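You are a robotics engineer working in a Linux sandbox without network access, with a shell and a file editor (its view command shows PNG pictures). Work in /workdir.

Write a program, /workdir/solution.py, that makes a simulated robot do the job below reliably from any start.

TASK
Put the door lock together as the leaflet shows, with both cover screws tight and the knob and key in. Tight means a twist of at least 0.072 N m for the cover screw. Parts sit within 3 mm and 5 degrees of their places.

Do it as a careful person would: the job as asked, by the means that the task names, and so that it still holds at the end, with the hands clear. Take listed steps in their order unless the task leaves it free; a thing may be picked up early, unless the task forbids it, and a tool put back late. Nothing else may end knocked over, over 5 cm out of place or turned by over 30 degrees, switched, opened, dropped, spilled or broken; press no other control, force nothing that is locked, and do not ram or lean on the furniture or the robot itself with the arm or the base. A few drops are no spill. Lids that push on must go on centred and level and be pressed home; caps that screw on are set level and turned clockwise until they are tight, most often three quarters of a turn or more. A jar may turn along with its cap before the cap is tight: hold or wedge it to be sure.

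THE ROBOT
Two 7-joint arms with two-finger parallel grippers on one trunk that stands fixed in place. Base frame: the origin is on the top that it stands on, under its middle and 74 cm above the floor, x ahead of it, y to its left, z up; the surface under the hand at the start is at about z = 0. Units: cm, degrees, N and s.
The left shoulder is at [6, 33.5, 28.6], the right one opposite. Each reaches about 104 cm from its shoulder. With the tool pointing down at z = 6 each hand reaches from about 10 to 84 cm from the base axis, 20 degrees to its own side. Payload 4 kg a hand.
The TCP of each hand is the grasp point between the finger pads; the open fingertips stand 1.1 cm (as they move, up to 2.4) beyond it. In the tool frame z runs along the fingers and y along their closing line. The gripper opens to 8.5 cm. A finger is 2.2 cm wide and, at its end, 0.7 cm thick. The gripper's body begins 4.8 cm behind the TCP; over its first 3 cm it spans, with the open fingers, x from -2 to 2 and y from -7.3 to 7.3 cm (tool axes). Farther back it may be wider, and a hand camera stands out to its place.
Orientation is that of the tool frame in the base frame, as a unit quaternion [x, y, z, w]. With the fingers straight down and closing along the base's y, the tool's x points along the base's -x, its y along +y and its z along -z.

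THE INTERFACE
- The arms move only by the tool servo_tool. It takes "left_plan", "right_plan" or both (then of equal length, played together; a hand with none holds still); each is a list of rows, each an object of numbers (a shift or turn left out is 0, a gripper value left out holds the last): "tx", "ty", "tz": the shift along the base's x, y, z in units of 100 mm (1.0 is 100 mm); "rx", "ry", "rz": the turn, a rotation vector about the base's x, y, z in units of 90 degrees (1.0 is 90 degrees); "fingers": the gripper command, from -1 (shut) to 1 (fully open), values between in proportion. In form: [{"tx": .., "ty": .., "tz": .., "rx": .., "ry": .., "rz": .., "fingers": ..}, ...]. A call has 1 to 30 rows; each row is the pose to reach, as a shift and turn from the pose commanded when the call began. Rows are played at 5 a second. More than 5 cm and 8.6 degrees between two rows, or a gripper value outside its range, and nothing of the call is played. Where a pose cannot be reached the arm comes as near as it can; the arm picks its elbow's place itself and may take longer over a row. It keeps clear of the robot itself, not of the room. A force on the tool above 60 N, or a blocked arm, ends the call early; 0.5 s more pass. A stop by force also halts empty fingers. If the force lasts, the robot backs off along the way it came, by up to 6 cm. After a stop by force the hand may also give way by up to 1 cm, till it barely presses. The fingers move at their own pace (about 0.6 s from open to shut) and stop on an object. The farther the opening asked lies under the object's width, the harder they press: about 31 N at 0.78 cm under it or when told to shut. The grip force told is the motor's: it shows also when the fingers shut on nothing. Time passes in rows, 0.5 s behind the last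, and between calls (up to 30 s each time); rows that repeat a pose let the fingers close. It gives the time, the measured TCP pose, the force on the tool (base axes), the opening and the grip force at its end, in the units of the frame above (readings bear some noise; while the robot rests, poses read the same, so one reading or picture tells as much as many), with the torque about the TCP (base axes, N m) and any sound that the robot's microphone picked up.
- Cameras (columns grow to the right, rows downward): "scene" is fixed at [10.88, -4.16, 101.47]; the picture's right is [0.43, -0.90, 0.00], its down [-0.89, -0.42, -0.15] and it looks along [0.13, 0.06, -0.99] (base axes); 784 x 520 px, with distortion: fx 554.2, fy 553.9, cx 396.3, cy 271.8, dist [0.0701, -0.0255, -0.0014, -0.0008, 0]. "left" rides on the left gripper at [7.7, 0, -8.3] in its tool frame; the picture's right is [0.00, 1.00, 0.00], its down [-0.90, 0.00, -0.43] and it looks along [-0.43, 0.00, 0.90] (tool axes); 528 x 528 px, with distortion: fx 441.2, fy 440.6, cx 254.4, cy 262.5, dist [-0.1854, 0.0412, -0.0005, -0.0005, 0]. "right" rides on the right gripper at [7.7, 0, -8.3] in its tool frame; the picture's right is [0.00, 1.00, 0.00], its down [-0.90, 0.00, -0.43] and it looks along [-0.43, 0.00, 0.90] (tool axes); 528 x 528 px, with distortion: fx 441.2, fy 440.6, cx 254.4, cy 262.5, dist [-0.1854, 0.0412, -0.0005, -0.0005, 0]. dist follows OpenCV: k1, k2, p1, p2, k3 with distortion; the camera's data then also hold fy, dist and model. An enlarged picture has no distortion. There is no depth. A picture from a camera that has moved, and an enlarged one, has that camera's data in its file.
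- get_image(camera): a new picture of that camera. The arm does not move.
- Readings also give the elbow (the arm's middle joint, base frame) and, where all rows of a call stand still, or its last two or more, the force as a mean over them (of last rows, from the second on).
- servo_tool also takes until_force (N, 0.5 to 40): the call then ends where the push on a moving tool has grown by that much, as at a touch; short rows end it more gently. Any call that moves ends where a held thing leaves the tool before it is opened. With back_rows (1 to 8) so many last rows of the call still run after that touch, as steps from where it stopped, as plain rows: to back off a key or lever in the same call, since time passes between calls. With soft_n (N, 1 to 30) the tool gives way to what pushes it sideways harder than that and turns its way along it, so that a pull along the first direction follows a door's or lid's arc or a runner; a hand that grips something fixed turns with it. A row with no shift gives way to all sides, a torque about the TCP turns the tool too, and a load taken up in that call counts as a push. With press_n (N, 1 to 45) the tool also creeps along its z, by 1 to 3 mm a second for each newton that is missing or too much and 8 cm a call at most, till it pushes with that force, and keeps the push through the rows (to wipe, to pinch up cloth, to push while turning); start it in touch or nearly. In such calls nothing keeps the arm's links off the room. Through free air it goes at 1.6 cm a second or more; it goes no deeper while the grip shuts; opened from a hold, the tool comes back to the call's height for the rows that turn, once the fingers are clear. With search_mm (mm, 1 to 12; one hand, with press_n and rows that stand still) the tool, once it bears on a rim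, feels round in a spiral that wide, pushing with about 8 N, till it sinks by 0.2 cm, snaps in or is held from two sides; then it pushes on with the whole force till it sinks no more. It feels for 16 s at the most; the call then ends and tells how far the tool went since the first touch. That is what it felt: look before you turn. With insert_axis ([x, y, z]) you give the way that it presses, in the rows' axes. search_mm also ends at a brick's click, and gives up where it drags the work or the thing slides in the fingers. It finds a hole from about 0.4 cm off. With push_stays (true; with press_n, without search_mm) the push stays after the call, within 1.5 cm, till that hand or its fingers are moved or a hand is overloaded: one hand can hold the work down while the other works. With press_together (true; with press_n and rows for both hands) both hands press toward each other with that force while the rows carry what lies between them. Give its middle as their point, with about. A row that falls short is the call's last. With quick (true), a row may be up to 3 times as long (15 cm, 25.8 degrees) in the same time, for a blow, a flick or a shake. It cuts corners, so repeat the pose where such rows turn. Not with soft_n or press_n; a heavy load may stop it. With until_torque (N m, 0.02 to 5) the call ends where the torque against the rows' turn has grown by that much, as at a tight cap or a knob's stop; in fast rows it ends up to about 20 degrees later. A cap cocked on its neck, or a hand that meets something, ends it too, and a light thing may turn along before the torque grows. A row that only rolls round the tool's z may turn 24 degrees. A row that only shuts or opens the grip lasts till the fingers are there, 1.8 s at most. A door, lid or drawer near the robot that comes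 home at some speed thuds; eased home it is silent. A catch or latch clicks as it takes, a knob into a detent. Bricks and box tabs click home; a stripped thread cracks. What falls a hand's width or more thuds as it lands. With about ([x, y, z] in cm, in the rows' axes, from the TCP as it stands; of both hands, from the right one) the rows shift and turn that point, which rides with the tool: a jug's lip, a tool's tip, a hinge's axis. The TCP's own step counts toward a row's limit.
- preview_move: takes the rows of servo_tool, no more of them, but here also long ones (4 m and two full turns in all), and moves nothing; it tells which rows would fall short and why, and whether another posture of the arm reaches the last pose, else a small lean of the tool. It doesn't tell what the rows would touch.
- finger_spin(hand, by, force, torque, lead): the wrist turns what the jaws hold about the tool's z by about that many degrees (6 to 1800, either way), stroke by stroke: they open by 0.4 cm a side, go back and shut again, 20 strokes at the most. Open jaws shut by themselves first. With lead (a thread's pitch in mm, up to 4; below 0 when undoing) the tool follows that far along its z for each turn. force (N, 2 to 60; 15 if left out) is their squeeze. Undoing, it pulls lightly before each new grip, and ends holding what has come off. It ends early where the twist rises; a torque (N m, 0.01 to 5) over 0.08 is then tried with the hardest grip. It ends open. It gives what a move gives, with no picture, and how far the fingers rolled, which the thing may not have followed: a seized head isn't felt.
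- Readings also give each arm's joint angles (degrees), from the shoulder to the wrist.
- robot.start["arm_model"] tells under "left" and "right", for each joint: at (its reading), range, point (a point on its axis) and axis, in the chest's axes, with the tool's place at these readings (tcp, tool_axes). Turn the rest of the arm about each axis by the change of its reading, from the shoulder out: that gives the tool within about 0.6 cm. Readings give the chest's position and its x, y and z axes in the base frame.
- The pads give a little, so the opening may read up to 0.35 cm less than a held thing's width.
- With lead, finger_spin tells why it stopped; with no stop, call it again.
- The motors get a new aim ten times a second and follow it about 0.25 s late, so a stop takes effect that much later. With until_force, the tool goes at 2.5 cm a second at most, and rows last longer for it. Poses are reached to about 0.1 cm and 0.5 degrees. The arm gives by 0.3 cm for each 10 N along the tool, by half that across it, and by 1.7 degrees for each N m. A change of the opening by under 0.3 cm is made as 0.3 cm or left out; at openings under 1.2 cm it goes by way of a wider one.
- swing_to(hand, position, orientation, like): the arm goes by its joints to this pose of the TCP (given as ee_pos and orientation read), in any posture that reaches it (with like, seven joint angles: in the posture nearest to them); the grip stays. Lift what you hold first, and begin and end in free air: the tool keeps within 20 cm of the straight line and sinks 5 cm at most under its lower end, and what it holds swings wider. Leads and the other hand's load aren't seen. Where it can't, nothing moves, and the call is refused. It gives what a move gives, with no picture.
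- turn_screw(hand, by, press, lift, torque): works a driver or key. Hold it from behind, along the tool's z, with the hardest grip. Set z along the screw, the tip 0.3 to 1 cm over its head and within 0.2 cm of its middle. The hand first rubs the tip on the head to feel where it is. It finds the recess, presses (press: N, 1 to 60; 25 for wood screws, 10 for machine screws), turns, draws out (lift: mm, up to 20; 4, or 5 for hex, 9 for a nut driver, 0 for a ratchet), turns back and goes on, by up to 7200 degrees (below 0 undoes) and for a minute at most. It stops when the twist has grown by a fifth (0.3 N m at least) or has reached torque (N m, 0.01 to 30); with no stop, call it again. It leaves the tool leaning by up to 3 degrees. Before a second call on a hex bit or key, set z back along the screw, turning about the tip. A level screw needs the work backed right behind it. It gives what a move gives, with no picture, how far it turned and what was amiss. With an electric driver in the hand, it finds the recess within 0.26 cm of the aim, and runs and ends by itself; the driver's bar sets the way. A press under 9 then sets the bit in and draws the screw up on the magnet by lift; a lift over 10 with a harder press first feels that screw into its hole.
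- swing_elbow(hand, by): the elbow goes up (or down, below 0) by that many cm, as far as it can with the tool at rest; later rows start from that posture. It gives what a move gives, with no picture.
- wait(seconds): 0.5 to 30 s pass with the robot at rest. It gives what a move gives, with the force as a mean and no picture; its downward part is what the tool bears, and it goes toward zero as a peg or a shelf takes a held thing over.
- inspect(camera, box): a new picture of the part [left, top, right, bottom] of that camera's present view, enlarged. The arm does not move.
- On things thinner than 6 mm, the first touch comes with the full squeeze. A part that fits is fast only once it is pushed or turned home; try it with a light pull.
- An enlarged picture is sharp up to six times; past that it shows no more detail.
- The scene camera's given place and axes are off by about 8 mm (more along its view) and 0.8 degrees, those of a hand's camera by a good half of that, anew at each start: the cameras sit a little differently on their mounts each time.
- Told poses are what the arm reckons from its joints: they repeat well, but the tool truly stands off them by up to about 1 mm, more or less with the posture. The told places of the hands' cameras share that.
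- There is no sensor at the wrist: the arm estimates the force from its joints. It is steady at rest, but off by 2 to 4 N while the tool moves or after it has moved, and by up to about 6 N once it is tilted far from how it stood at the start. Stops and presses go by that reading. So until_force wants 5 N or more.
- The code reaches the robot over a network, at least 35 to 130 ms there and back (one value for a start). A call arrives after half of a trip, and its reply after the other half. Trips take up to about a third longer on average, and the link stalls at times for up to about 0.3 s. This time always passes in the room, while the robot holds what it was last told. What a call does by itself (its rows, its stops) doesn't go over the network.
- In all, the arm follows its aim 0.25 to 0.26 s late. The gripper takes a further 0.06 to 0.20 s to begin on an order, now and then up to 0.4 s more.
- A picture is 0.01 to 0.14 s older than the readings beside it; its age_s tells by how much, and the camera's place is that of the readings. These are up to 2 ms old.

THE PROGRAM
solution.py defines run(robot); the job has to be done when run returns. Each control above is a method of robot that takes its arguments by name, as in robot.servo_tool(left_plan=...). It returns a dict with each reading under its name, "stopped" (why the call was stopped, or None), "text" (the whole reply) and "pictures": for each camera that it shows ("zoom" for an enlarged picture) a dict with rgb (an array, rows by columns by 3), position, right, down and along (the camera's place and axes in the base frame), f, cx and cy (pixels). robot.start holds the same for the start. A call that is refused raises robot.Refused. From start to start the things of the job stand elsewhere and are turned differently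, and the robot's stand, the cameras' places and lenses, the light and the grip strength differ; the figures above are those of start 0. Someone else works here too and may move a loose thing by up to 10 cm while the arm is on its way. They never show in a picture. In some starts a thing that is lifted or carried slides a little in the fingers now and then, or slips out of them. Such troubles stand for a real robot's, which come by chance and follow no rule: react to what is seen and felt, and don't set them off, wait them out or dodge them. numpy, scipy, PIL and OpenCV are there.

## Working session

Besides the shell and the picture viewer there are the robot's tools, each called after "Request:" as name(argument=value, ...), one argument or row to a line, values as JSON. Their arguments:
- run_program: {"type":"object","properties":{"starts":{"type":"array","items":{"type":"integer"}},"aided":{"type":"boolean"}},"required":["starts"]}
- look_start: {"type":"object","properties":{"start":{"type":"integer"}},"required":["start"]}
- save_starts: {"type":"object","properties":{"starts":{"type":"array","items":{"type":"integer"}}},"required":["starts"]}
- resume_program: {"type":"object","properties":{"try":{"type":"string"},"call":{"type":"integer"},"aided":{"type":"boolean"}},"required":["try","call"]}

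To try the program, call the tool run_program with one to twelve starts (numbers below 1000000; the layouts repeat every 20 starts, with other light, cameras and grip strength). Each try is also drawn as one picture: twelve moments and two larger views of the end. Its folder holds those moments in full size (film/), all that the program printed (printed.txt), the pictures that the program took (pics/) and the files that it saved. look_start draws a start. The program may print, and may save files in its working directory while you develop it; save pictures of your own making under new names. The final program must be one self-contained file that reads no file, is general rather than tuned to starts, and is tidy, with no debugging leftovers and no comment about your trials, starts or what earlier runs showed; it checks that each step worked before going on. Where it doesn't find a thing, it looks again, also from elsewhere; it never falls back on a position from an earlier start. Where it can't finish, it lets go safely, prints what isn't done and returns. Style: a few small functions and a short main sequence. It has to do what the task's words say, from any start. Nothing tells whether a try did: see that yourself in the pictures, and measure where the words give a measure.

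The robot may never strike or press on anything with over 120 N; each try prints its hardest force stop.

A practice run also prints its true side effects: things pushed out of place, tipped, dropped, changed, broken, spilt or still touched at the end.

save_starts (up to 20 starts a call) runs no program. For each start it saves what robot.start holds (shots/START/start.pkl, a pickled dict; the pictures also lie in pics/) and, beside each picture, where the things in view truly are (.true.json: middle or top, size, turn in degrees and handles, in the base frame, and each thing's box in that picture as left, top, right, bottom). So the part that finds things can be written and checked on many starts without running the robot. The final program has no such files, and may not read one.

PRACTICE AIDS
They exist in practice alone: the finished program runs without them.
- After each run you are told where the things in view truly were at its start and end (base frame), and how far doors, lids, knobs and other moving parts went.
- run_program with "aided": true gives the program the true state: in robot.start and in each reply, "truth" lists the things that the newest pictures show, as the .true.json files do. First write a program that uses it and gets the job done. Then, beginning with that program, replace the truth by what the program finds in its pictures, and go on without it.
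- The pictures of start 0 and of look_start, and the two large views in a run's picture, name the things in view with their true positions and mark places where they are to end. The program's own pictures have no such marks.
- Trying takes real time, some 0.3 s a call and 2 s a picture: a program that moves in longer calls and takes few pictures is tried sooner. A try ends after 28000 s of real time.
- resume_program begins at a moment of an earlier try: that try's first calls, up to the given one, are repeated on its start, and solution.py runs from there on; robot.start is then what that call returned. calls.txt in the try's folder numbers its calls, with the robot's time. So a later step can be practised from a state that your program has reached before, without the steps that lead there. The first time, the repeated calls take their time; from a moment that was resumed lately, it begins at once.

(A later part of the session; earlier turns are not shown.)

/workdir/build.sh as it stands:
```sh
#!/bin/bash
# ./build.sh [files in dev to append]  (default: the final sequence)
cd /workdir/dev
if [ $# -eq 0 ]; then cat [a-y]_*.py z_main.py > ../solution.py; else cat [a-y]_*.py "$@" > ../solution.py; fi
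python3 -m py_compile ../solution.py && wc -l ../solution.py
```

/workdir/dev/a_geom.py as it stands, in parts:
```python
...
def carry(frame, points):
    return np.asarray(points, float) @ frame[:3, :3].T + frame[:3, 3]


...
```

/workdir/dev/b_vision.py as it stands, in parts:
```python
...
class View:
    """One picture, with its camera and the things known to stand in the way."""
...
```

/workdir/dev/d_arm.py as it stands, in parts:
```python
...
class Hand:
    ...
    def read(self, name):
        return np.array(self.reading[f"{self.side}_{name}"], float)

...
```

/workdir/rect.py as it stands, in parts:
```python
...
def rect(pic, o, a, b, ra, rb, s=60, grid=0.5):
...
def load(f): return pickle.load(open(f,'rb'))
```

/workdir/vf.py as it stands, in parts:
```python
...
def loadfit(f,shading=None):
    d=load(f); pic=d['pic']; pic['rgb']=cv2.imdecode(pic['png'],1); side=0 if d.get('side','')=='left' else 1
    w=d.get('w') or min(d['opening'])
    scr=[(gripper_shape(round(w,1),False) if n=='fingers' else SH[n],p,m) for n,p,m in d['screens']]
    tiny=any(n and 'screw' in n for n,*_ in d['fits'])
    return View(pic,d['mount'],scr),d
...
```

```bash
cd /workdir && cat dev/i_moves.py; cat dev/debug.py; cat dev/exp11.py dev/exp17.py; cat sm.py
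```

```text
# ---------------------------------------------------------------- picking and placing

HELD = (0.15, 0.06, 0.04, 1, 2, 1.5)
SLIPPED = (0.3, 0.1, 0.3, 6, 8, 3)
FACE_ON = (0.1, 0.1, 0.02, 0.3, 0.3, 3)


def reach_down(hand, grip, beyond):
    """Lowers the open fingers to the grip, or up to beyond it, and tells whether they got there."""
    for _ in range(2):
        hand.creep([raised(grip, -beyond)])
        if hand.pose[2, 3] < grip[2, 3] + 0.2:
            return True
    return False


def approach(bench, part, move):
    """Brings the open fingers by sight just above the part: how far above its grip, or None if that fails."""
    hand, grip = move.hand, move.tool(part.pose)
    clear = part.skin[:, 2].max() - carry(grip, gripper_shape(round(move.opening, 1)).skin)[:, 2].min() + 0.8
    if not bench.travel(hand, raised(grip, clear + 5), move.opening):
        return None
    for slack in (2.0, 0.5):
        middle, before = part.middle, part.pose
        part.pose, _ = examine(bench, hand, part, before, slack, GLIMPSED)
        if part.frame is None or norm(part.middle - middle) > 1.2 or part.turn_between(part.pose, before) > 20:
            return None
        hand.move(raised(move.tool(part.pose), clear), step=1.5)
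    return clear


def pick(bench, part, move):
    """Takes hold of the part and tells whether that worked."""
    hand, hold, planned = move.hand, move.hold, move.tool(part.pose)
    if clear := approach(bench, part, move):
        if reach_down(hand, move.tool(part.pose), 0.3 * hold.low):
            hand.set_opening(0)
            if hold.fits(hand.opening):
                hand.load, hand.hold = part, hold
                part.hand_to(hand)
                part.frame = shift(y=-carry(part.frame, hold.pinch)[1]) @ part.frame
                return True
        let_go(bench, hand, move.opening, clear)
    part.missed.append((hand, hold, planned))
    return False


def drag(bench, part, move):
    """Presses the fingertips on the part and draws it along to the move's goal."""
    hand, step = move.hand, (bench.case.pose @ move.goal - part.pose)[:2, 3]
    bench.work_with(hand)
    if clear := approach(bench, part, dataclasses.replace(move, opening=move.hold.width)):
        hand.creep([raised(move.tool(part.pose), -0.6)])
        hand.play([hand.pose] * 4 + hand.way(hand.pose, shift(*1.3 * step) @ hand.pose, 0.2), press_n=5)
        hand.move(raised(hand.pose, clear + 1), step=1.0)
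        part.missed.append((hand, move.hold, move.tool(part.pose)))


def let_go(bench, hand, opening, rise):
    if hand.load:
        hand.load.hand_to(bench.case)
        hand.load = None
    hand.set_opening(opening)
    hand.move(raised(hand.pose, rise), step=1.0)


def fit_in_fingers(hand, view):
    """The pose of the held part, which may have slid or tipped in the fingers, and the share of edges met."""
    part = hand.load
    if part.tiny:
        return locate_face_on(part.shape, view, part.pose, 0.5, range(-9, 10, 3), FACE_ON)
    pivot = hand.pose @ shift(*carry(part.frame, hand.hold.pinch))
    freedom = np.array([1, 1, 1, 1, 1, 1 if part.period == 360 else 0.05])
    found, share = best_fit(refine(part.shape, view, part.pose, HELD * freedom, reach, pivot) for reach in (0.12, 0.3))
    gaze = view.camera[:3, 2]
    nudges = [shift(*depth * gaze) for depth in (-0.4, 0, 0.4)]
    slides = [pivot @ motion(slide) @ inv(pivot) for slide in itertools.product(
        (-0.3, 0, 0.3), [0], (0, 0.4), (-12, 0, 12) if part.period == 360 else [0], (-10, 0, 10), [0])]
    for changes, good_enough, gain in ((nudges, 0.85, 0.08), (slides, 0.7, 0.15)):
        if share < good_enough:
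            moved = best_fit(refine(part.shape, view, change @ found, SLIPPED * freedom, 0.3, pivot)
                             for change in changes)
            found, share = moved if moved[1] > share + gain else (found, share)
    return found, share


def measure(bench, hand):
    """Measures the lock and the held part from the same place."""
    part = hand.load
    if not part.hides_lock:
        register(bench, hand)
    found, share = fit_in_fingers(hand, bench.look(hand, part.skin, 0.8))
    if share > 0.4:
        part.pose = found


def tool_for(bench, hand, goal, *offset):
    """The tool's pose that has its load at this offset from a goal."""
    return bench.case.pose @ shift(*offset) @ goal @ inv(hand.load.frame)


def best_goal(bench, hand, goals):
    """The goal to which the hand brings its load most easily."""
    def cost(goal):
        tool = tool_for(bench, hand, goal)
        room = room_at(bench, hand.load, hand.hold, tool, hand.opening + ROOM_TO_LET_GO)
        return effort(hand, tool) + norm(as_six(inv(hand.pose) @ tool)[3:]) / 600 - 3 * min(room, 0.3)

    return min(goals, key=cost)


def line_up(bench, hand, goal, x, y, height):
    """Brings the load by sight to this offset from the goal."""
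    for _ in range(3):
        bench.bring(hand, tool_for(bench, hand, goal, x, y, height + 1.5))
        measure(bench, hand)
        if hand.is_at(tool_for(bench, hand, goal, x, y, height + 1.5)):
            break
    hand.move(tool_for(bench, hand, goal, x, y, height), step=0.5)
    measure(bench, hand)
    hand.move(tool_for(bench, hand, goal, x, y, height), step=0.5)


def is_at(bench, part, goal):
    """Whether the part is at this pose (case frame)."""
    goal = bench.case.pose @ goal
    off = part.middle - carry(goal, part.shape.middle)
    return norm(off[:2]) < part.play[0] and abs(off[2]) < part.play[1] and part.turn_between(goal, part.pose) < 3.5


def height_over(bench, hand, goal):
    return (hand.pose - tool_for(bench, hand, goal))[2, 3]


def tap_around(bench, hand, goal, radius):
    """Taps the load down at spots around the goal, farther out along the camera's line of sight, till it goes in."""
    centre, gaze = np.zeros(2), (inv(bench.case.pose) @ hand.pose @ hand.eye)[:2, 2]
    stretch = np.eye(2) + np.outer(gaze, gaze)
    for tap in [centre, *circle(0, 0, radius, 7)[[0, 3, 6, 2, 5, 1, 4]] @ stretch]:
        height, spot = height_over(bench, hand, goal), centre + tap
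        if height < 0.08:
            break
        hand.creep([tool_for(bench, hand, goal, *spot, height + 0.3)], force=10)
        hand.creep([tool_for(bench, hand, goal, *spot, -0.15)])
        if height_over(bench, hand, goal) < height - 0.15:
            centre = spot


def lower(bench, hand, goal, radius):
    """Lowers the load to the goal, and searches within radius for the way in where it meets something."""
    hand.creep([tool_for(bench, hand, goal, *offset) for offset in [*hand.load.way_in, (0, 0, -0.1)]])
    if not hand.load.hides_lock:
        return tap_around(bench, hand, goal, radius)
    for _ in range(3):
        if height_over(bench, hand, goal) > 0.03:
            hand.feel_in()


def entry_height(bench, part, goal, x=0.0, y=0.0, lowest=0.0):
    """How high over a goal, at this offset, the part is clear of everything."""
    return next((height for height in np.arange(lowest + 0.3, 9, 0.1)
                 if bench.clearance(part.shape, bench.case.pose @ shift(x, y, height) @ goal, [part]) > 0.2), 9)


def set_down(bench, hand, goal):
    """Lays the held part down where no fit is needed."""
    part = hand.load
    entry = entry_height(bench, part, goal)
    bench.bring(hand, tool_for(bench, hand, goal, 0, 0, entry + 1.2))
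    hand.creep([tool_for(bench, hand, goal, 0, 0, -0.3 if hand.hold.rough else -0.05)])
    let_go(bench, hand, hand.opening + ROOM_TO_GRIP, entry + 5.5)
    part.pose = bench.rested(part, part.pose)


def place(bench, hand, goals):
    """Brings the held part to one of the goals and lets go."""
    part = hand.load
    goal, (x, y, lowest) = best_goal(bench, hand, goals), [*part.way_in, (0, 0, 0)][0]
    entry = entry_height(bench, part, goal, x, y, lowest)
    for radius in (0.12, 0.2, 0.09, 0.16):
        line_up(bench, hand, goal, x, y, entry)
        room = bench.clearance(gripper_shape(round(hand.opening, 1)), tool_for(bench, hand, goal), [part])
        if room < (-0.1 if part.tiny else -0.2):
            raise Unfinished(f"the {part.name} sits badly in the fingers")
        aim = raised(goal, max(0.0, 0.1 - room)) if part.tiny else goal
        lower(bench, hand, aim, radius)
        measure(bench, hand)
        if is_at(bench, part, aim) and height_over(bench, hand, aim) < (0.15 if part.hides_lock or part.tiny else 0.25):
            let_go(bench, hand, hand.hold.width + ROOM_TO_LET_GO, entry + 4)
            part.pose = bench.rested(part, part.pose)
            return
        hand.move(raised(hand.pose, entry - height_over(bench, hand, goal)), step=0.5)
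    raise Unfinished(f"the {part.name} does not go in")

import pickle, time, os, sys, traceback
np.set_printoptions(suppress=True, linewidth=200)
LOG = open('log.txt','a', buffering=1)
PREVIEW_UNCOUNTED = 0
class Counter:
    n = 0; t = 0
    def __init__(s, r): s._r = r; s.start = r.start; s.Refused = r.Refused
    def __getattr__(s, k):
        f = getattr(s._r, k)
        def g(**a):
            Counter.n += 1
            try: r = f(**a)
            except s.Refused as e: log('  REFUSED', k, str(e)[:150]); raise
            if k == 'preview_move':
                if 'short' in r['text']: log('  PREVIEW', r['text'][:170])
                Counter.n -= PREVIEW_UNCOUNTED; return r
            Counter.t = r.get('t', Counter.t); Counter.last = r
            if r.get('stopped'): log('  STOP', k, str(r['stopped'])[:90])
            return r
        return g
def log(*a): print(f'[{Counter.n}]', *a, file=LOG)
def six(F): return ' '.join(f'{v:.2f}' for v in as_six(F)[:3]) + ' | ' + ' '.join(f'{v:.1f}' for v in as_six(F)[3:])
def dump(name, v, **more):
    pickle.dump(dict(mount=v.mount, pic=v.picture, **more), open(name+'.pkl','wb'))
def _wrap(owner, name, after):
    old = owner[name] if isinstance(owner, dict) else getattr(owner, name)
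    def new(*a, **k):
        r = old(*a, **k); after(r, *a, **k); return r
    if isinstance(owner, dict): owner[name] = new
    else: setattr(owner, name, new)
def _moved(h, T, what):
    e = as_six(inv(T)@h.pose); d = int(np.abs(h.read('joint angles')-h.posture(h.pose)).max())
    if norm(e[:3]) > .25 or norm(e[3:]) > 1 or d > 45: log(what, h.side[0], np.round(T[:3,3],1), 'err %.2f %.1f'%(norm(e[:3]),norm(e[3:])), h.read('joint angles').round().astype(int), 'drift', d)
G = globals(); B = [None]; FITS = []
_wrap(Bench, 'travel', lambda r, b, h, T, *a, **k: _moved(h, T, 'travel'))
def _refined(r, shape, view, frame, *a, **k): FITS.append((shape, [view], frame, r))
_wrap(G, 'refine', _refined)
def _keep(tag):
    if not os.path.isdir('fits'): os.mkdir('fits')
    names = {id(t.shape): t.name for t in B[0].things}; by = {}
    for shape, views, start, (F, s) in FITS:
        for v in views:
            d = by.setdefault(id(v), dict(mount=v.mount, pic=v.picture, fits=[], screens=[(names.get(id(a), 'fingers'), p, m) for a, p, m in v.screens], opening=[h.opening for h in B[0].hands], case=B[0].case.pose, w=min(B[0].hands, key=lambda h: norm(h.pose[:3, 3] - v.told[:3, 3])).opening))
            d['fits'].append((names.get(id(shape)), start, F, s))
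    for i, d in enumerate(by.values()):
        pic = dict(d['pic']); pic['png'] = cv2.imencode('.png', pic.pop('rgb'))[1]; d['pic'] = pic
        pickle.dump(d, open(f'fits/{Counter.n:03d}_{tag}{i}.pkl', 'wb'))
    S = [s for *_, (F, s) in FITS]; FITS.clear()
    return ' '.join(f'{s:.2f}' for s in S) if len(S) < 3 else f'{S[0]:.2f} ({len(S)}: {max(S):.2f}) {S[-1]:.2f}'
def _examined(r, b, h, part, guess, *a, **k):
    FITS[:] = [f for f in FITS if f[0] is part.shape]; sh = _keep('ex'); r, q = r
    log('examine', part.name, h.side[0], sh, six(inv(b.case.pose) @ (guess if r is None else r)), 'NO' if r is None else '%.2f' % q)
_wrap(G, 'examine', _examined)
_old_measure = measure
def measure(b, h, *a, **k):
    FITS.clear(); c0, f0 = b.case.pose, h.load.frame; part = h.load
    r = _old_measure(b, h, *a, **k)
    log('measure', _keep('me'), 'hand', six(inv(f0) @ part.frame), ' off', six(inv(b.case.pose @ part.seat) @ part.pose), 'w %.2f' % h.opening)
    return r
_wrap(G, 'next_move', lambda r, b, part: log('PLAN', part.name, six(inv(b.case.pose) @ part.pose), '->', *((r.goal[:2, 3].round(1), r.hand.side, 'hold', [id(x) for x in part.holds].index(id(r.hold)), np.round([r.yaw, r.lean, r.opening, r.cost], 1)) if r else ['NONE'])))
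_wrap(G, 'next_drag', lambda r, b, part: log('DRAG', *((six(r.goal), r.hand.side, r.hold.pinch, r.hold.inset, np.round([r.yaw, r.lean, r.opening, r.cost], 1)) if r else ['NONE'])))
_wrap(G, 'pick', lambda r, b, part, *a: log('pick', r, 'w', [round(h.opening, 2) for h in b.hands]))
_old_open = Hand.set_opening
def _open(h, w):
    _old_open(h, w)
    if w == 0: log('shut', h.opening, h.read('grasp_force'))
Hand.set_opening = _open
_old_creep = Hand.creep
def _creep(h, T, *a, **k):
    s = h.pose; r = _old_creep(h, T, *a, **k); d = B[0].case.pose[:3, :3].T @ (h.pose - T[-1])[:3, 3]
    log('creep %.2f' % (s - T[-1])[2, 3], r, 'left', d.round(2), 'F', h.read('ft_force')); return r
Hand.creep = _creep
_old_feel = Hand.feel_in
def _feel(h):
    s = h.pose; _old_feel(h); log('feel went', (h.pose - s)[:3, 3].round(2), 'F', h.read('ft_force'))
Hand.feel_in = _feel
_wrap(Hand, 'run_driver', lambda r, h: log('driver', r, h.reading['stopped'], h.reading.get('heard')))
_old_fallen = find_fallen
def find_fallen(b, h):
    log('DROPPED', h.load.name, six(inv(b.case.pose) @ h.load.pose), 'w', h.opening, h.reading.get('heard')); return _old_fallen(b, h)
_old_register = register
def register(b, h):
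    FITS.clear(); c0 = b.case.pose; r = _old_register(b, h); log(' reg', _keep('rg'), six(inv(c0) @ b.case.pose)); return r
def save(b, tag):
    st = dict(n=Counter.n, start=START[0], mounts=[(h.mount, h.case_pose) for h in b.hands], landmark=b.landmark.name, loads=[h.load and h.load.name for h in b.hands],
              things={t.name: (t.frame, getattr(t.holder, 'name', getattr(t.holder, 'side', None))) for t in b.things}, reading={k: v for k, v in Counter.last.items() if k != 'pictures'})
    pickle.dump(st, open(f'state_{tag}.pkl', 'wb')); log('=====', tag, 't', Counter.t); FITS.clear()
START = [None]
def begin(robot):
    """A bench, from the saved state named in /workdir/resume.txt when this is a resumed try."""
    r = Counter(robot); name = open('/workdir/resume.txt').read().strip() if robot.start['t'] > 0 else None
    if not name:
        START[0] = robot.start; B[0] = Bench(r); return B[0], None
    st = pickle.load(open(name, 'rb')); r.start = START[0] = st['start']; b = B[0] = Bench(r); Counter.n = st['n']; Counter.last = st['reading']
    by = {**{t.name: t for t in b.things}, **{h.side: h for h in b.hands}, None: None}
    for h, m, l in zip(b.hands, st['mounts'], st['loads']): (h.mount, h.case_pose), h.load, h.reading = m, by[l], {**st['reading'], **robot.start}
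    st['things'].setdefault('leaflet', st['things']['board'])
    for t in b.things: t.frame, t.holder = st['things'][t.name][0], by[st['things'][t.name][1]]
    b.landmark = by[st['landmark']]
    return b, name.split('state_')[1][:-4]

def run(robot):
    b, done = begin(robot)
    steps = [(n.replace(' ', ''), f) for n, f in job(b)]
    if done: steps = steps[[n for n, _ in steps].index(done) + 1:]
    try:
        for n, f in steps:
            f(); save(b, n)
        print('all done')
    except (Unfinished, Dropped) as e:
        print('unfinished', n, repr(e)); log('unfinished', n, repr(e)); return
    for h in b.hands: b.park(h)
"""dev only: lets the driver fall once on its way to the lock"""
_old_play = Hand.play
ARMED = [float(open('/workdir/drops.txt').read())]
def _play(h, poses, opening=None, **o):
    if ARMED and h.load and h.load.name == 'driver':
        for i, T in enumerate(poses):
            if norm((T - B[0].board.pose @ DRIVER_HOME)[:2, 3]) > ARMED[0]:
                ARMED.clear(); _old_play(h, poses[:i + 1]); load, h.load = h.load, None
                _old_play(h, [h.pose] * 3, 6.5); _old_play(h, [h.pose] * 3, 0); h.load = load
                raise Dropped('on purpose')
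    return _old_play(h, poses, opening, **o)
Hand.play = _play
"""python3 sm.py runs/NNN_*: one line a run: per step the calls, picks (failed), creeps stopped, low shares, drops"""
import sys,re
for r in sys.argv[1:]:
    out=[]; n0=0; c=dict(p=0,f=0,s=0,l=0,D=0,N=0,F=0,T=0)
    for l in open(r+'/log.txt'):
        m=re.match(r'\[(\d+)\] +(.*)',l)
        if not m: continue
        n,t=int(m[1]),m[2]
        if t.startswith('pick True'): c['p']+=1
        if t.startswith('pick False'): c['f']+=1
        if t.startswith('creep') and 'False' in t: c['s']+=1
        if t.startswith('measure') and '(' in t and float(re.search(r': ([\d.]+)\)',t)[1])<.6: c['l']+=1
        if t.startswith('DROPPED'): c['D']+=1
        if t.startswith('examine') and t.endswith('NO'): c['N']+=1
        if t.startswith('STOP') and 'was asked' not in t and 'twist' not in t and 'left the tool' not in t: c['F']+=1
        if t.startswith('travel') and float(t.split('err ')[1].split()[0])>.5: c['T']+=1
        if t.startswith(('=====','unfinished')):
            w=t.split(); f=''.join(f'{k}{v}' for k,v in c.items() if v and (k,v)!=('p',1))
            out.append(('' if t[0]=='=' else 'FAIL ')+w[1][:3]+(w[1][-1] if w[1][-1].isdigit() else '')+(':'+f if f else '')); c=dict.fromkeys(c,0)
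    print(r.split('/')[-1],n,' '.join(out))
```

```bash
cd /workdir && cut -c1-170 runs/047_start17/log.txt | head -70; ls runs/047_start17 runs/047_start17/film
```

```text
[358] PLAN driver 13.00 -25.00 0.60 | -0.0 -0.0 -0.0 -> [ 13. -25.] right hold 0 [179.7   0.    5.8   1.5]
[363] examine driver r 0.85 0.87 13.16 -24.98 0.80 | -0.1 -0.1 -0.4 0.85
[365] examine driver r 0.78 0.89 13.12 -25.01 0.67 | -0.1 0.0 0.1 0.78
[367] creep 4.06 True left [ 0.05  0.02 -0.05] F [-0.1  0.9  0.9]
[368] shut 4.2 33.0
[368] pick True w [1.08, 4.2]
[372] DROPPED driver 10.61 -11.17 8.58 | -0.1 0.0 0.2 w 0.0 None
[379] examine driver r 0.06 (4: 0.39) 0.38 13.12 -24.99 0.67 | -0.1 0.0 0.0 NO
[380] examine driver r 0.54 (4: 0.58) 0.57 11.18 -17.11 3.26 | -115.1 22.7 115.2 NO
[381] examine driver r 0.48 (4: 0.48) 0.47 11.16 -17.06 3.26 | -78.4 -52.6 52.8 NO
[382] examine driver r 0.58 (4: 0.58) 0.50 11.19 -17.16 3.26 | 57.2 -85.3 -85.2 NO
[383] examine driver r 0.52 (4: 0.66) 0.66 11.26 -17.55 2.49 | -114.1 23.9 115.7 0.66
[384] examine driver r 0.57 (4: 0.57) 0.50 11.57 -17.24 3.26 | 57.2 -85.3 -85.2 NO
[385] examine driver r 0.48 (4: 0.57) 0.57 11.73 -17.38 3.26 | -78.4 -52.6 52.8 NO
[386] examine driver r 0.09 (4: 0.13) 0.13 16.80 -9.54 0.00 | -0.1 0.0 0.3 NO
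[388]  reg  0.00 0.00 0.00 | -0.0 -0.0 -0.0
[389] examine driver r 0.77 0.81 11.26 -17.55 2.49 | -114.1 23.9 115.7 NO
[393]  reg  0.00 0.00 0.00 | -0.0 -0.0 -0.0
[394] examine driver r 0.47 (4: 0.66) 0.62 11.26 -17.55 2.49 | -114.1 23.9 115.7 NO
[398]  reg  0.00 0.00 0.00 | -0.0 -0.0 -0.0
[399] examine driver r 0.40 (4: 0.44) 0.44 11.26 -17.55 2.49 | -114.1 23.9 115.7 NO
[405] examine driver r 0.10 (4: 0.42) 0.42 13.12 -24.99 0.67 | -0.1 0.0 0.0 NO
[406] examine driver r 0.31 (4: 0.32) 0.32 19.32 -9.57 -1.00 | -0.1 0.0 0.3 NO
[407] examine driver r 0.51 (4: 0.55) 0.54 14.11 -18.25 -0.00 | -0.1 -0.1 -179.7 NO
[408] examine driver r 0.42 (4: 0.57) 0.56 11.42 -17.10 3.26 | -115.1 22.7 115.2 NO
[409] examine driver r 0.37 (4: 0.37) 0.37 11.44 -17.13 3.26 | 57.2 -85.3 -85.2 NO
[410] examine driver r 0.33 (4: 0.48) 0.48 11.60 -17.07 3.26 | -78.4 -52.6 52.8 NO
[411] examine driver r 0.40 (4: 0.55) 0.47 12.34 -17.39 3.26 | -115.1 22.7 115.2 NO
[412] examine driver r 0.27 (4: 0.27) 0.26 20.55 -3.02 -1.00 | -0.1 -0.0 -78.0 NO
[416] examine driver r 0.14 (4: 0.28) 0.24 13.12 -24.99 0.67 | -0.1 0.0 0.0 NO
[417] examine driver r 0.52 (4: 0.60) 0.60 11.23 -16.59 3.26 | -116.3 20.8 116.4 NO
[418] examine driver r 0.50 (4: 0.50) 0.49 11.26 -16.65 3.26 | 58.5 -83.9 -83.8 NO
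[419] examine driver r 0.47 (4: 0.52) 0.52 11.39 -16.54 3.26 | -77.7 -54.2 54.3 NO
[420] examine driver r 0.41 (4: 0.41) 0.41 11.22 -16.95 3.26 | 57.2 -85.3 -85.2 NO
[421] examine driver r 0.54 (4: 0.60) 0.60 11.19 -16.92 3.26 | -115.1 22.7 115.2 NO
[422] examine driver r 0.37 (4: 0.44) 0.44 11.38 -16.89 3.26 | -78.4 -52.6 52.8 NO
[423] examine driver r 0.17 (4: 0.31) 0.31 11.17 -4.36 -0.00 | -0.1 0.0 0.3 NO
[427] examine driver r 0.41 (4: 0.63) 0.62 11.04 -17.19 3.28 | -118.0 24.4 113.6 0.63
[428] examine driver r 0.34 (4: 0.59) 0.59 11.26 -16.59 3.26 | -77.7 -54.2 54.3 NO
[429] examine driver r 0.47 (4: 0.61) 0.61 11.12 -16.51 3.26 | 58.5 -83.9 -83.8 NO
[430] examine driver r 0.44 (4: 0.46) 0.45 18.84 20.53 1.09 | 58.3 75.6 -58.5 NO
[431] examine driver r 0.12 (4: 0.20) 0.16 6.61 -1.00 1.00 | -0.0 0.1 86.4 NO
[432] examine driver r 0.33 (4: 0.48) 0.48 18.22 20.50 1.05 | -17.4 118.3 -118.4 NO
[433] examine driver r 0.42 (4: 0.56) 0.56 11.73 -16.68 3.26 | -77.7 -54.2 54.3 NO
[434] examine driver r 0.23 (4: 0.24) 0.22 6.63 0.80 0.99 | -0.1 0.0 0.3 NO
[437]  reg 0.87 0.89 0.06 -0.03 0.01 | 0.0 0.0 0.3
[438] examine driver r 0.47 (4: 0.78) 0.78 10.88 -17.22 3.27 | -117.8 24.7 113.5 NO
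[442]  reg  0.00 0.00 0.00 | -0.0 0.0 -0.0
[443] examine driver r 0.28 (4: 0.41) 0.41 10.88 -17.22 3.27 | -117.8 24.7 113.5 NO
[448]  reg 0.80 0.80 0.04 -0.01 0.07 | -0.0 0.0 -0.3
[449] examine driver r 0.33 (4: 0.71) 0.71 10.92 -17.16 3.20 | -117.9 24.4 113.6 NO
[458] examine driver l 0.30 (4: 0.33) 0.20 -1.65 17.81 2.85 | -67.6 70.3 67.7 NO
[459] examine driver l 0.28 (4: 0.32) 0.32 18.84 -1.01 1.09 | -64.6 72.1 64.7 NO
[460] examine driver l 0.31 (4: 0.31) 0.24 -1.34 17.80 2.85 | 0.1 127.2 127.3 NO
[461] examine driver l 0.30 (4: 0.31) 0.14 -1.38 17.80 2.85 | -89.9 0.1 -0.1 NO
[462] examine driver l 0.27 (4: 0.30) 0.30 18.91 -1.07 1.06 | -89.8 4.9 -4.9 NO
[463] examine driver l 0.25 (4: 0.28) 0.28 18.79 -0.97 1.06 | 6.8 124.0 124.1 NO
[464] examine driver l 0.12 (4: 0.12) 0.05 -2.39 22.98 -0.01 | 0.1 0.0 -0.1 NO
[465] examine driver l 0.26 (4: 0.26) 0.25 18.44 21.73 2.09 | 90.1 1.5 1.5 NO
[470] examine driver l 0.08 (4: 0.08) 0.01 0.40 48.39 -1.00 | 0.0 -0.1 179.9 NO
[471] examine driver l 0.10 (4: 0.12) 0.12 -2.50 48.40 -1.00 | 0.0 -0.1 179.9 NO
[472] examine driver l 0.12 (4: 0.14) 0.02 -1.77 67.57 1.11 | 69.4 69.3 -69.3 NO
[473] examine driver l 0.25 (4: 0.33) 0.20 -1.91 67.37 1.09 | 90.1 -0.1 -0.1 NO
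[474] examine driver l 0.39 (4: 0.45) 0.09 -3.37 47.65 1.06 | -89.9 1.7 -1.7 NO
[475] examine driver l 0.35 (4: 0.48) 0.38 -3.29 47.68 1.06 | 2.4 126.1 126.3 NO
[476] examine driver l 0.25 (4: 0.47) 0.47 -1.63 67.57 1.09 | -0.1 -127.3 127.2 NO
[477] examine driver l 0.30 (4: 0.46) 0.35 0.76 47.85 1.06 | 4.3 -125.2 -125.3 NO
[485] examine driver r 0.33 (4: 0.43) 0.43 11.01 -16.34 3.26 | -116.3 20.8 116.4 NO
[486] examine driver r 0.62 (4: 0.62) 0.53 11.04 -16.40 3.26 | 58.4 -83.9 -83.8 NO
[487] examine driver r 0.37 (4: 0.55) 0.38 10.98 -16.29 3.26 | -77.7 -54.1 54.3 NO
runs/047_start17:
calls.txt
film
film.png
fits
log.txt
pics
printed.txt
solution.py

runs/047_start17/film:
00_0s.png
01_53s.png
02_96s.png
03_121s.png
04_174s.png
05_248s.png
06_345s.png
07_481s.png
08_662s.png
09_781s.png
10_922s.png
11_1069s.png
```

```bash
cd /workdir && cat dev/c_shapes.py
```

```text
# ---------------------------------------------------------------- the lock (z up; the bolts come out toward +y)

FLOOR, RIM, PIN_TOP, PLATE = 0.4, 2.3, 2.9, 0.25
PIVOT, CORNER_PIN, HUB, KEYHOLE = (-2.4, 0.0), (4.2, -6.2), (2.4, -2.7), (0.3, 1.8)
SCREW_HOLES = [(0.0, 4.5), (-3.0, -5.8)]
BOARD_TOP = 1.0
DRIVER_HOME = shift(13, -25, 0.6)


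def case_shape():
    shape = Shape(0.25)
    wall = [(-5.5, -7.5), (5.5, -7.5), (5.5, 7.5), (3.38, 7.5), (3.38, 7.21), (5.21, 7.21), (5.21, -7.21),
            (-5.21, -7.21), (-5.21, 7.21), (-3.78, 7.21), (-3.78, 7.5), (-5.5, 7.5)]
    shape.loop(wall, RIM)
    shape.path(wall[3:11], FLOOR)
    for x, y in wall:
        shape.line((x, y, FLOOR), (x, y, RIM))
    shape.prism(rectangle(-1.03, 1.43, 7.21, 7.5), FLOOR, RIM)
    for sides in [(-5.5, -5.21, -7.5, 7.5), (5.21, 5.5, -7.5, 7.5), (-5.5, 5.5, -7.5, -7.21),
                  (-5.5, -3.78, 7.21, 7.5), (3.38, 5.5, 7.21, 7.5)]:
        shape.slab(rectangle(*sides), 0, RIM)
    shape.slab(rectangle(-5.5, 5.5, -7.5, 7.5), 0, FLOOR)
    shape.ring(*HUB, 0.76, FLOOR)
    shape.ring(*KEYHOLE, 0.38, FLOOR)
    for hole in SCREW_HOLES:
        shape.post(*hole, 0.59, FLOOR, RIM, rims=[RIM])
        shape.ring(*hole, 0.265, RIM)
    for pin in (PIVOT, CORNER_PIN):
        shape.post(*pin, 0.25, FLOOR, PIN_TOP - 0.1)
        shape.ring(*pin, 0.155, PIN_TOP)
    for x in (1.42, 2.87):
        shape.prism(rectangle(x, x + 0.51, 2.95, 3.7), FLOOR, 1.65)
    return shape


def bolt_shape():
    shape = Shape(0.15)
    shape.prism(rectangle(-0.99, 0.99, -0.99, 6.3), 0, 0.3)
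    shape.prism(rectangle(-1.29, 1.29, 6.3, 9.2), 0, 1.68)
    shape.ring(0, 0, 0.325, 0.3)
    shape.post(0, 3, 0.2, 0.3, 1.5, rims=[1.5])
    return shape


def pin_shape():
    """The pin on the bolt's tail."""
    shape = Shape(0.05)
    shape.post(0, 3, 0.2, 0.3, 1.5, rims=[1.5])
    return shape


def lever_shape():
    shape = Shape(0.12)
    side = np.r_[circle(0.364, -0.5, 0.4), [(1.1, 1.4)], circle(0.7, 3.8, 0.4)]
    corners = np.r_[side, side * (-1, 1)]
    outline = corners[ConvexHull(corners).vertices]
    shape.loop(outline, 0)
    shape.loop(outline, 0.3)
    shape.slab(outline, 0, 0.3)
    shape.ring(0, 0, 0.3, 0.3)
    shape.loop(rectangle(-0.5, 0.5, 2.4, 3.6), 0.3)
    return shape


def follower_shape():
    shape = Shape(0.08)
    shape.post(0, 0, 0.7, 0, 0.35, rims=[0])
    shape.post(0, 0, 0.9, 0.35, 2.15, rims=[0.35, 2.15])
    shape.post(0, 0, 0.7, 2.15, 2.45, rims=[2.15, 2.45])
    shape.loop(rectangle(-0.435, 0.435, -0.435, 0.435), 2.45)
    for x in (-1.16, 0.66):
        shape.prism(rectangle(x, x + 0.5, -0.94, -0.31), 0.35, 1.05)
    return shape


def latch_shape():
    shape = Shape(0.15)
    shape.prism(rectangle(-1.86, 1.86, -2.37, 2.37), 0, 0.98, solid=False)
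    shape.prism(rectangle(-1.34, 1.34, -1.82, 1.82), 0, 0.98, solid=False)
    for sides in [(-1.86, -1.34, -2.37, 2.37), (1.34, 1.86, -2.37, 2.37),
                  (-1.86, 1.86, -2.37, -1.82), (-1.86, 1.86, 1.82, 2.37)]:
        shape.slab(rectangle(*sides), 0, 0.98)
    shape.tube((0, 2.37, 0.62), (0, 5.6, 0.62), 0.34)
    shape.slab(rectangle(-0.23, 0.23, 2.37, 5.7), 0.39, 0.85)
    shape.slab(rectangle(-0.5, 0.5, 5.8, 8.2), 0.1, 1.15)
    shape.prism([(-0.85, 8.2), (0.85, 8.2), (0.85, 9.56), (-0.56, 11), (-0.85, 11)], 0, 1.7)
    return shape


def cover_shape():
    shape = Shape(0.2)
    shape.prism(rectangle(-5.5, 5.5, -7.5, 7.5), 0, PLATE)
    for hole in (*SCREW_HOLES, PIVOT, CORNER_PIN):
        shape.ring(*hole, 0.3, PLATE)
    shape.post(*HUB, 1.29, PLATE, 1.37, rims=[PLATE, 1.37])
    shape.ring(*HUB, 0.73, 1.37)
    x, y = KEYHOLE
    shape.loop([*np.roll(circle(x, y, 0.345), 9, axis=0)[:19], (x - 1.18, y + 0.21), (x - 1.18, y - 0.21)], PLATE)
    return shape


def screw_shape():
    shape = Shape(0.06)
    shape.ring(0, 0, 0.165, 0)
    shape.post(0, 0, 0.235, 0.125, 1.8, rims=[0.125])
    shape.post(0, 0, 0.425, 1.8, 2.1, rims=[1.8])
    shape.ring(0, 0, 0.36, 2.2)
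    shape.slab(circle(0, 0, 0.36, 10), 2.1, 2.2)
    shape.slab(circle(0, 0, 0.165, 10), 0, 0.125)
    return shape


def knob_shape():
    shape = Shape(0.12)
    shape.prism(rectangle(-0.4, 0.4, -0.4, 0.4), 0, 3.26)
    shape.post(0, 0, 1.1, 3.26, 3.6, rims=[3.26])
    shape.slab(circle(0, 0, 0.8, 10), 3.6, 4.4)
    shape.ball((0, 0, 6), (2.4, 2.4, 1.7))
    return shape


def spindle_shape():
    """The end of the knob's square spindle, as far as the hand that holds the knob sees it."""
    shape, corners = Shape(0.04), rectangle(-0.4, 0.4, -0.4, 0.4)
    shape.loop(corners, 0)
    for x, y in corners:
        shape.line((x, y, 0), (x, y, 1))
    shape.slab(corners, 0, 1.5)
    return shape


def key_shape():
    shape = Shape(0.1)
    shape.post(0, 0, 0.3, 0, 4.9, rims=[0])
    shape.post(0, 0, 0.46, 2.5, 2.8, rims=[2.5, 2.8])
    bow = [(x, 0, z) for x, z in circle(0, 6.05, 1.05)]
    for start, end in itertools.pairwise(bow + bow[:1]):
        shape.tube(start, end, 0.21)
        shape.solid(np.r_[np.add(start, 0.18 * np.eye(3)), np.subtract(end, 0.18 * np.eye(3))])
    return shape


def driver_shape():
    """The electric driver, with the tip of its bit at the origin."""
    shape = Shape(0.2)
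    corners = rectangle(-1.42, 1.42, -1.42, 1.42)
    for corner, following in itertools.pairwise(corners + corners[:1]):
        shape.tube((*corner, 11.85), (*corner, 21.32), 0.68)
        for z in (11.85, 21.32):
            shape.tube((*corner, z), (*following, z), 0.68)
    waist = rectangle(-2.07, 2.07, -1.42, 1.42) + rectangle(-1.42, 1.42, -2.07, 2.07)
    shape.solid(np.r_[level(corners, 11.25), level(waist, 11.85), level(waist, 21.32), level(corners, 21.98)])
    shape.loop(rectangle(-0.52, 0.52, -0.125, 0.125), 22)
    shape.loop(rectangle(-0.125, 0.125, -0.52, 0.52), 22)
    shape.post(0, 0, 1.4, 8.6, 11.2)
    shape.loop(rectangle(-3.05, 2.1, -0.39, 0.39), 9.8)
    shape.slab(rectangle(-3.05, 2.1, -0.39, 0.39), 9.8, 10.6)
    shape.post(0, 0, 0.3, 0.6, 8.6, rims=[0.6])
    shape.slab(circle(0, 0, 0.1, 4), 0, 0.6)
    return shape


def board_shape():
    """The table and the board around the case, with its chocks, rests and holders and the spare screwdriver."""
    shape = Shape(1.5)
    blocks = [(-13.5, 18.5, -42, 42, 0), (-6.75, -5.55, -4, 4, 1), (5.55, 6.75, -4, 4, 1), (-3, 3, -8.75, -7.55, 1),
              (-0.7, 1.1, 7.55, 8.75, 1), (11.5, 15.5, -6.5, -2.5, 3.5), (11.85, 15.06, 2.5, 5.5, 2.7),
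              (9.5, 16.5, -30.25, -19.75, 7), (3.9, 6.1, -19.1, -16.9, 1.26), (3.9, 6.1, -14.6, -12.4, 1.26),
              (-11, -1, -26.5, -12.5, 1.2), (6.1, 6.9, 18.6, 19.4, 0.7), (-11.5, 0, -36.7, -33.3, 3.2),
              (0, 10.2, -35.4, -34.6, 1.6), (-40, 40, -60, 60, -1)]
    blocks += [(x - 0.6, x + 0.6, 29.9, 35.5, 0.8) for x in (-8, -1.8, 4.4)]
    for *sides, top in blocks:
        shape.slab(rectangle(*sides), -3, top)
    return shape


def leaflet_shape():
    """The room that the leaflet on its stand may take up behind the board."""
    shape = Shape(1.5)
    shape.solid(np.r_[level(rectangle(20.45, 40, -23, 23), -1), level(rectangle(38.5, 40, -23, 23), 26)])
    return shape


def stand_shape():
    """The robot's camera post and the feet of its arms."""
    shape = Shape(1.5)
    for x, y in ((0, 0), (6, 33.5), (6, -33.5)):
        shape.slab(circle(x, y, 5.5, 10), 0, 30)
    return shape
```

```bash
cd /workdir && ./build.sh && cat dev/t24.py dev/t45.py && ls runs/043_start17/*.pkl runs/047_start17/fits | head -40
```

```text
1941 ../solution.py
exec(open('/workdir/dev/t10.py').read().split("if __name__")[0])
def restore(f):
    st=load(f); r=FakeRobot(0); r.start=st['start']; b=Bench(r); by={**{t.name:t for t in b.things},None:None}
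    st['things'].setdefault('leaflet',st['things']['board'])
    for t in b.things: t.frame,t.holder=st['things'][t.name][0],by[st['things'][t.name][1]]
    if b.board.holder is not None:
        B=b.board.pose; b.board.holder=None; b.board.pose=B
    return b
def show(b,n,tag=''):
    p=b.parts[n]; t=time.time(); m=next_move(b,p)
    print(tag,n,(inv(b.case.pose)@p.pose)[:2,3].round(1),m and (m.goal[:2,3].round(1),m.hand.side,[id(x) for x in p.holds].index(id(m.hold)),np.round([m.yaw,m.lean,m.opening,m.cost],1)),round(time.time()-t,1))
if __name__=='__main__':
    b=restore('runs/030_start2/state_cover.pkl'); show(b,'screw 1'); show(b,'screw 2')
    b=restore('runs/030_start5/state_screw1.pkl'); show(b,'screw 2')
    b=restore('runs/030_start7/state_follower.pkl'); show(b,'latch')
    b=restore('runs/030_start4/state_findingtheparts.pkl'); show(b,'dead bolt'); b.parts['dead bolt'].frame=pose((-16.58,6.75,-1.05),125); show(b,'dead bolt')
    for n in list(b.parts)[1:]: show(b,n); b.parts[n].frame=b.parts[n].seat
"""python3 dev/t45.py state.pkl part fits...: examine again on saved views"""
import sys,os; A=sys.argv[1:]; sys.argv=['x']
exec(open('/workdir/dev/t24.py').read().rsplit("if __name__",1)[0])
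exec(open('/workdir/vf.py').read().split("if __name__")[0].replace("exec(open('/workdir/dev/devlib.py').read())",""))
b=restore(A[0]); p=b.parts[A[1]]; p.frame=None
for t in b.things:
    if t.name[:5]=='lever' and t.frame is not None and t.frame[1,3]<1: t.frame=t.seat
for f in A[2:]:
    v,d=loadfit(f); b.case.pose=d['case']; b.look=lambda *a:v
    SHP={id(s):n for n,s in SH.items()}; v.screens=[(({t.name:t.shape for t in b.things}.get(SHP.get(id(s)),s)),q,m) for s,q,m in v.screens]
    F,s=examine(b,b.hands[0],p,d['fits'][int(os.environ.get('K',1))][1],1.0)
    print(f[-11:],None if F is None else as_six(inv(b.case.pose)@F).round(2),round(s,2))
runs/043_start17/state_cover.pkl
runs/043_start17/state_deadbolt.pkl
runs/043_start17/state_findingtheparts.pkl
runs/043_start17/state_follower.pkl
runs/043_start17/state_key.pkl
runs/043_start17/state_knob.pkl
runs/043_start17/state_latch.pkl
runs/043_start17/state_lever1.pkl
runs/043_start17/state_lever2.pkl
runs/043_start17/state_lever3.pkl
runs/043_start17/state_screw1.pkl
runs/043_start17/state_screw2.pkl
runs/043_start17/state_tightening.pkl

runs/047_start17/fits:
363_ex0.pkl
365_ex0.pkl
379_ex0.pkl
380_ex0.pkl
381_ex0.pkl
382_ex0.pkl
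383_ex0.pkl
384_ex0.pkl
385_ex0.pkl
386_ex0.pkl
389_ex0.pkl
394_ex0.pkl
399_ex0.pkl
405_ex0.pkl
406_ex0.pkl
407_ex0.pkl
408_ex0.pkl
409_ex0.pkl
410_ex0.pkl
411_ex0.pkl
412_ex0.pkl
416_ex0.pkl
417_ex0.pkl
418_ex0.pkl
419_ex0.pkl
```

View /workdir/runs/047_start17/film.png

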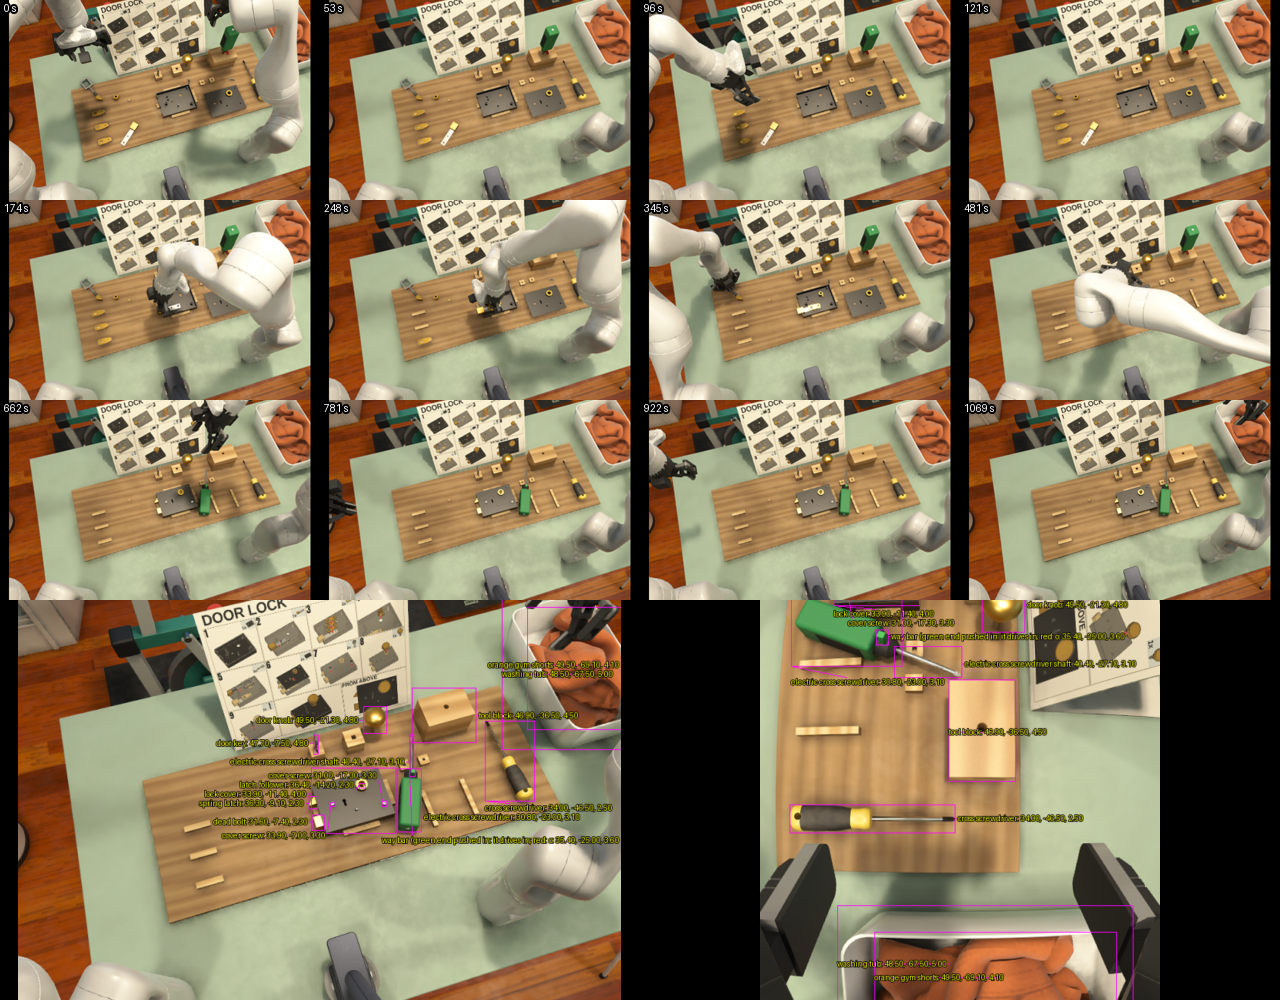

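```bash
cd /workdir && cat rect.py | head -30; cat vf.py | head -30; ls runs/047_start17/pics | head -30
```

```text
import pickle, cv2, numpy as np
def proj(pic, P):
    v = np.asarray(P) - pic['position']
    x = v@pic['right']; y = v@pic['down']; z = v@pic['along']
    x = x/z; y = y/z
    if 'dist' in pic:
        k1,k2,p1,p2,k3 = pic['dist']; r2 = x*x+y*y; g = 1+k1*r2+k2*r2**2
        x,y = x*g+2*p1*x*y+p2*(r2+2*x*x), y*g+p1*(r2+2*y*y)+2*p2*x*y
    return np.stack([pic['f']*x+pic['cx'], pic.get('fy',pic['f'])*y+pic['cy']],-1)
def rect(pic, o, a, b, ra, rb, s=60, grid=0.5):
    A = np.arange(ra[0]*s, ra[1]*s)/s; B = np.arange(rb[0]*s, rb[1]*s)/s
    P = np.array(o)+A[None,:,None]*np.array(a)+B[:,None,None]*np.array(b)
    uv = proj(pic,P).astype(np.float32)
    im = cv2.remap(cv2.cvtColor(pic['rgb'],cv2.COLOR_RGB2BGR), uv[...,0], uv[...,1], cv2.INTER_LINEAR)
    ov = im.copy()
    for t in np.arange(np.ceil(ra[0]),ra[1],1):
        u=int(round((t-ra[0])*s)); cv2.line(ov,(u,0),(u,im.shape[0]),(255,255,0),1); cv2.putText(im,f'{t:g}',(u+2,12),0,0.4,(255,0,0),1); cv2.putText(ov,f'{t:g}',(u+2,12),0,0.4,(255,0,0),1)
    for t in np.arange(np.ceil(rb[0]),rb[1],1):
        u=int(round((t-rb[0])*s)); cv2.line(ov,(0,u),(im.shape[1],u),(255,255,0),1); cv2.putText(im,f'{t:g}',(2,u-2),0,0.4,(255,0,0),1); cv2.putText(ov,f'{t:g}',(2,u-2),0,0.4,(255,0,0),1)
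    return cv2.addWeighted(im,0.65,ov,0.35,0)
def load(f): return pickle.load(open(f,'rb'))
"""python3 vf.py cols width [-n] [-a] files...: best fits drawn on the saved views -> tmp/m.png"""
exec(open('/workdir/dev/devlib.py').read())
from mont import montage
SH={**{n:p.shape for n,p in lock_parts().items()},'case':case_shape(),'board':board_shape(),'stand':stand_shape(),'leaflet':leaflet_shape()}
def loadfit(f,shading=None):
    d=load(f); pic=d['pic']; pic['rgb']=cv2.imdecode(pic['png'],1); side=0 if d.get('side','')=='left' else 1
    w=d.get('w') or min(d['opening'])
    scr=[(gripper_shape(round(w,1),False) if n=='fingers' else SH[n],p,m) for n,p,m in d['screens']]
    tiny=any(n and 'screw' in n for n,*_ in d['fits'])
    return View(pic,d['mount'],scr),d
if __name__=='__main__':
    ims=[]; a=sys.argv[3:]
    for f in [x for x in a if x[0]!='-']:
        v,d=loadfit(f); best={}
        for n,st,F,s in d['fits']:
            if n and s>best.get(n,(0,-1))[1]: best[n]=(F,s)
        im=overlay(v,[] if '-n' in a else [(SH[n],F) for n,(F,s) in best.items()],2)
        cv2.putText(im,f.split('/')[-1][:-4]+' '+' '.join(f'{s:.2f}' for F,s in best.values()),(5,40),0,1.3,(0,255,255),3); ims.append(im)
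    montage(ims,'tmp/m.png',int(sys.argv[1]),int(sys.argv[2]))
401_zoom.json
401_zoom.png
406_zoom.json
406_zoom.png
408_zoom.json
408_zoom.png
422_right.json
422_right.png
423_zoom.json
423_zoom.png
424_zoom.json
424_zoom.png
425_zoom.json
425_zoom.png
426_zoom.json
426_zoom.png
427_zoom.json
427_zoom.png
428_zoom.json
428_zoom.png
429_zoom.json
429_zoom.png
430_zoom.json
430_zoom.png
434_zoom.json
434_zoom.png
439_zoom.json
439_zoom.png
444_zoom.json
444_zoom.png
```

```bash
cd /workdir && cat > dev/t56.py <<'E'
import sys; sys.argv=['x']
exec(open('/workdir/vf.py').read().split("if __name__")[0])
import json
from rect import rect
v,d=loadfit('runs/047_start17/fits/380_ex0.pkl')
import glob
best=None
for f in sorted(glob.glob('runs/047_start17/pics/*right.json')):
    j=json.load(open(f)); print(f,np.round(j['position'],1),np.round(j['along'],2))
C=d['case']; print(C[:3,3])
f=sorted(glob.glob('runs/047_start17/pics/*right.json'))[0]
j=json.load(open(f)); pic={k:(np.array(x) if isinstance(x,list) else x) for k,x in j.items()}; pic['rgb']=cv2.cvtColor(cv2.imread(f[:-4]+'png'),cv2.COLOR_BGR2RGB)
V=View(pic,d['mount']); cam=V.camera
pic.update(position=cam[:3,3],right=cam[:3,0],down=cam[:3,1],along=cam[:3,2])
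cv2.imwrite('tmp/m.png',rect(pic,carry(C,(0,0,1.2)),C[:3,0],-C[:3,1],(-15,10),(8,32),36))
E
python3 dev/t56.py
```

```text
runs/047_start17/pics/422_right.json [ 43.5 -21.6  43.5] [ 0. -0. -1.]
runs/047_start17/pics/450_right.json [ 49.5 -21.7  43.6] [ 0.    0.01 -1.  ]
runs/047_start17/pics/461_right.json [ 40.5 -16.4  43.5] [ 0. -0. -1.]
runs/047_start17/pics/473_right.json [ 33.6 -10.4  43.6] [ 0. -0. -1.]
runs/047_start17/pics/484_right.json [ 32.5 -18.1  24.8] [ 0.09 -0.25 -0.96]
runs/047_start17/pics/496_right.json [ 40.9 -22.4  24.8] [-0.26 -0.08 -0.96]
runs/047_start17/pics/534_right.json [32.7 -7.  43.6] [-0. -0. -1.]
runs/047_start17/pics/545_right.json [ 43.6 -19.   43.5] [-0. -0. -1.]
runs/047_start17/pics/557_right.json [ 32.6 -32.   43.6] [ 0.  0. -1.]
runs/047_start17/pics/615_right.json [ 23.7 -19.   43.5] [-0. -0. -1.]
runs/047_start17/pics/627_right.json [ 31.9 -18.2  25.2] [ 0.09 -0.25 -0.96]
runs/047_start17/pics/638_right.json [ 40.3 -22.3  25.3] [-0.25 -0.08 -0.96]
runs/047_start17/pics/663_right.json [ 43.6 -43.   43.6] [ 0. -0. -1.]
[ 33.90344933 -11.34561584   0.96437133]
```

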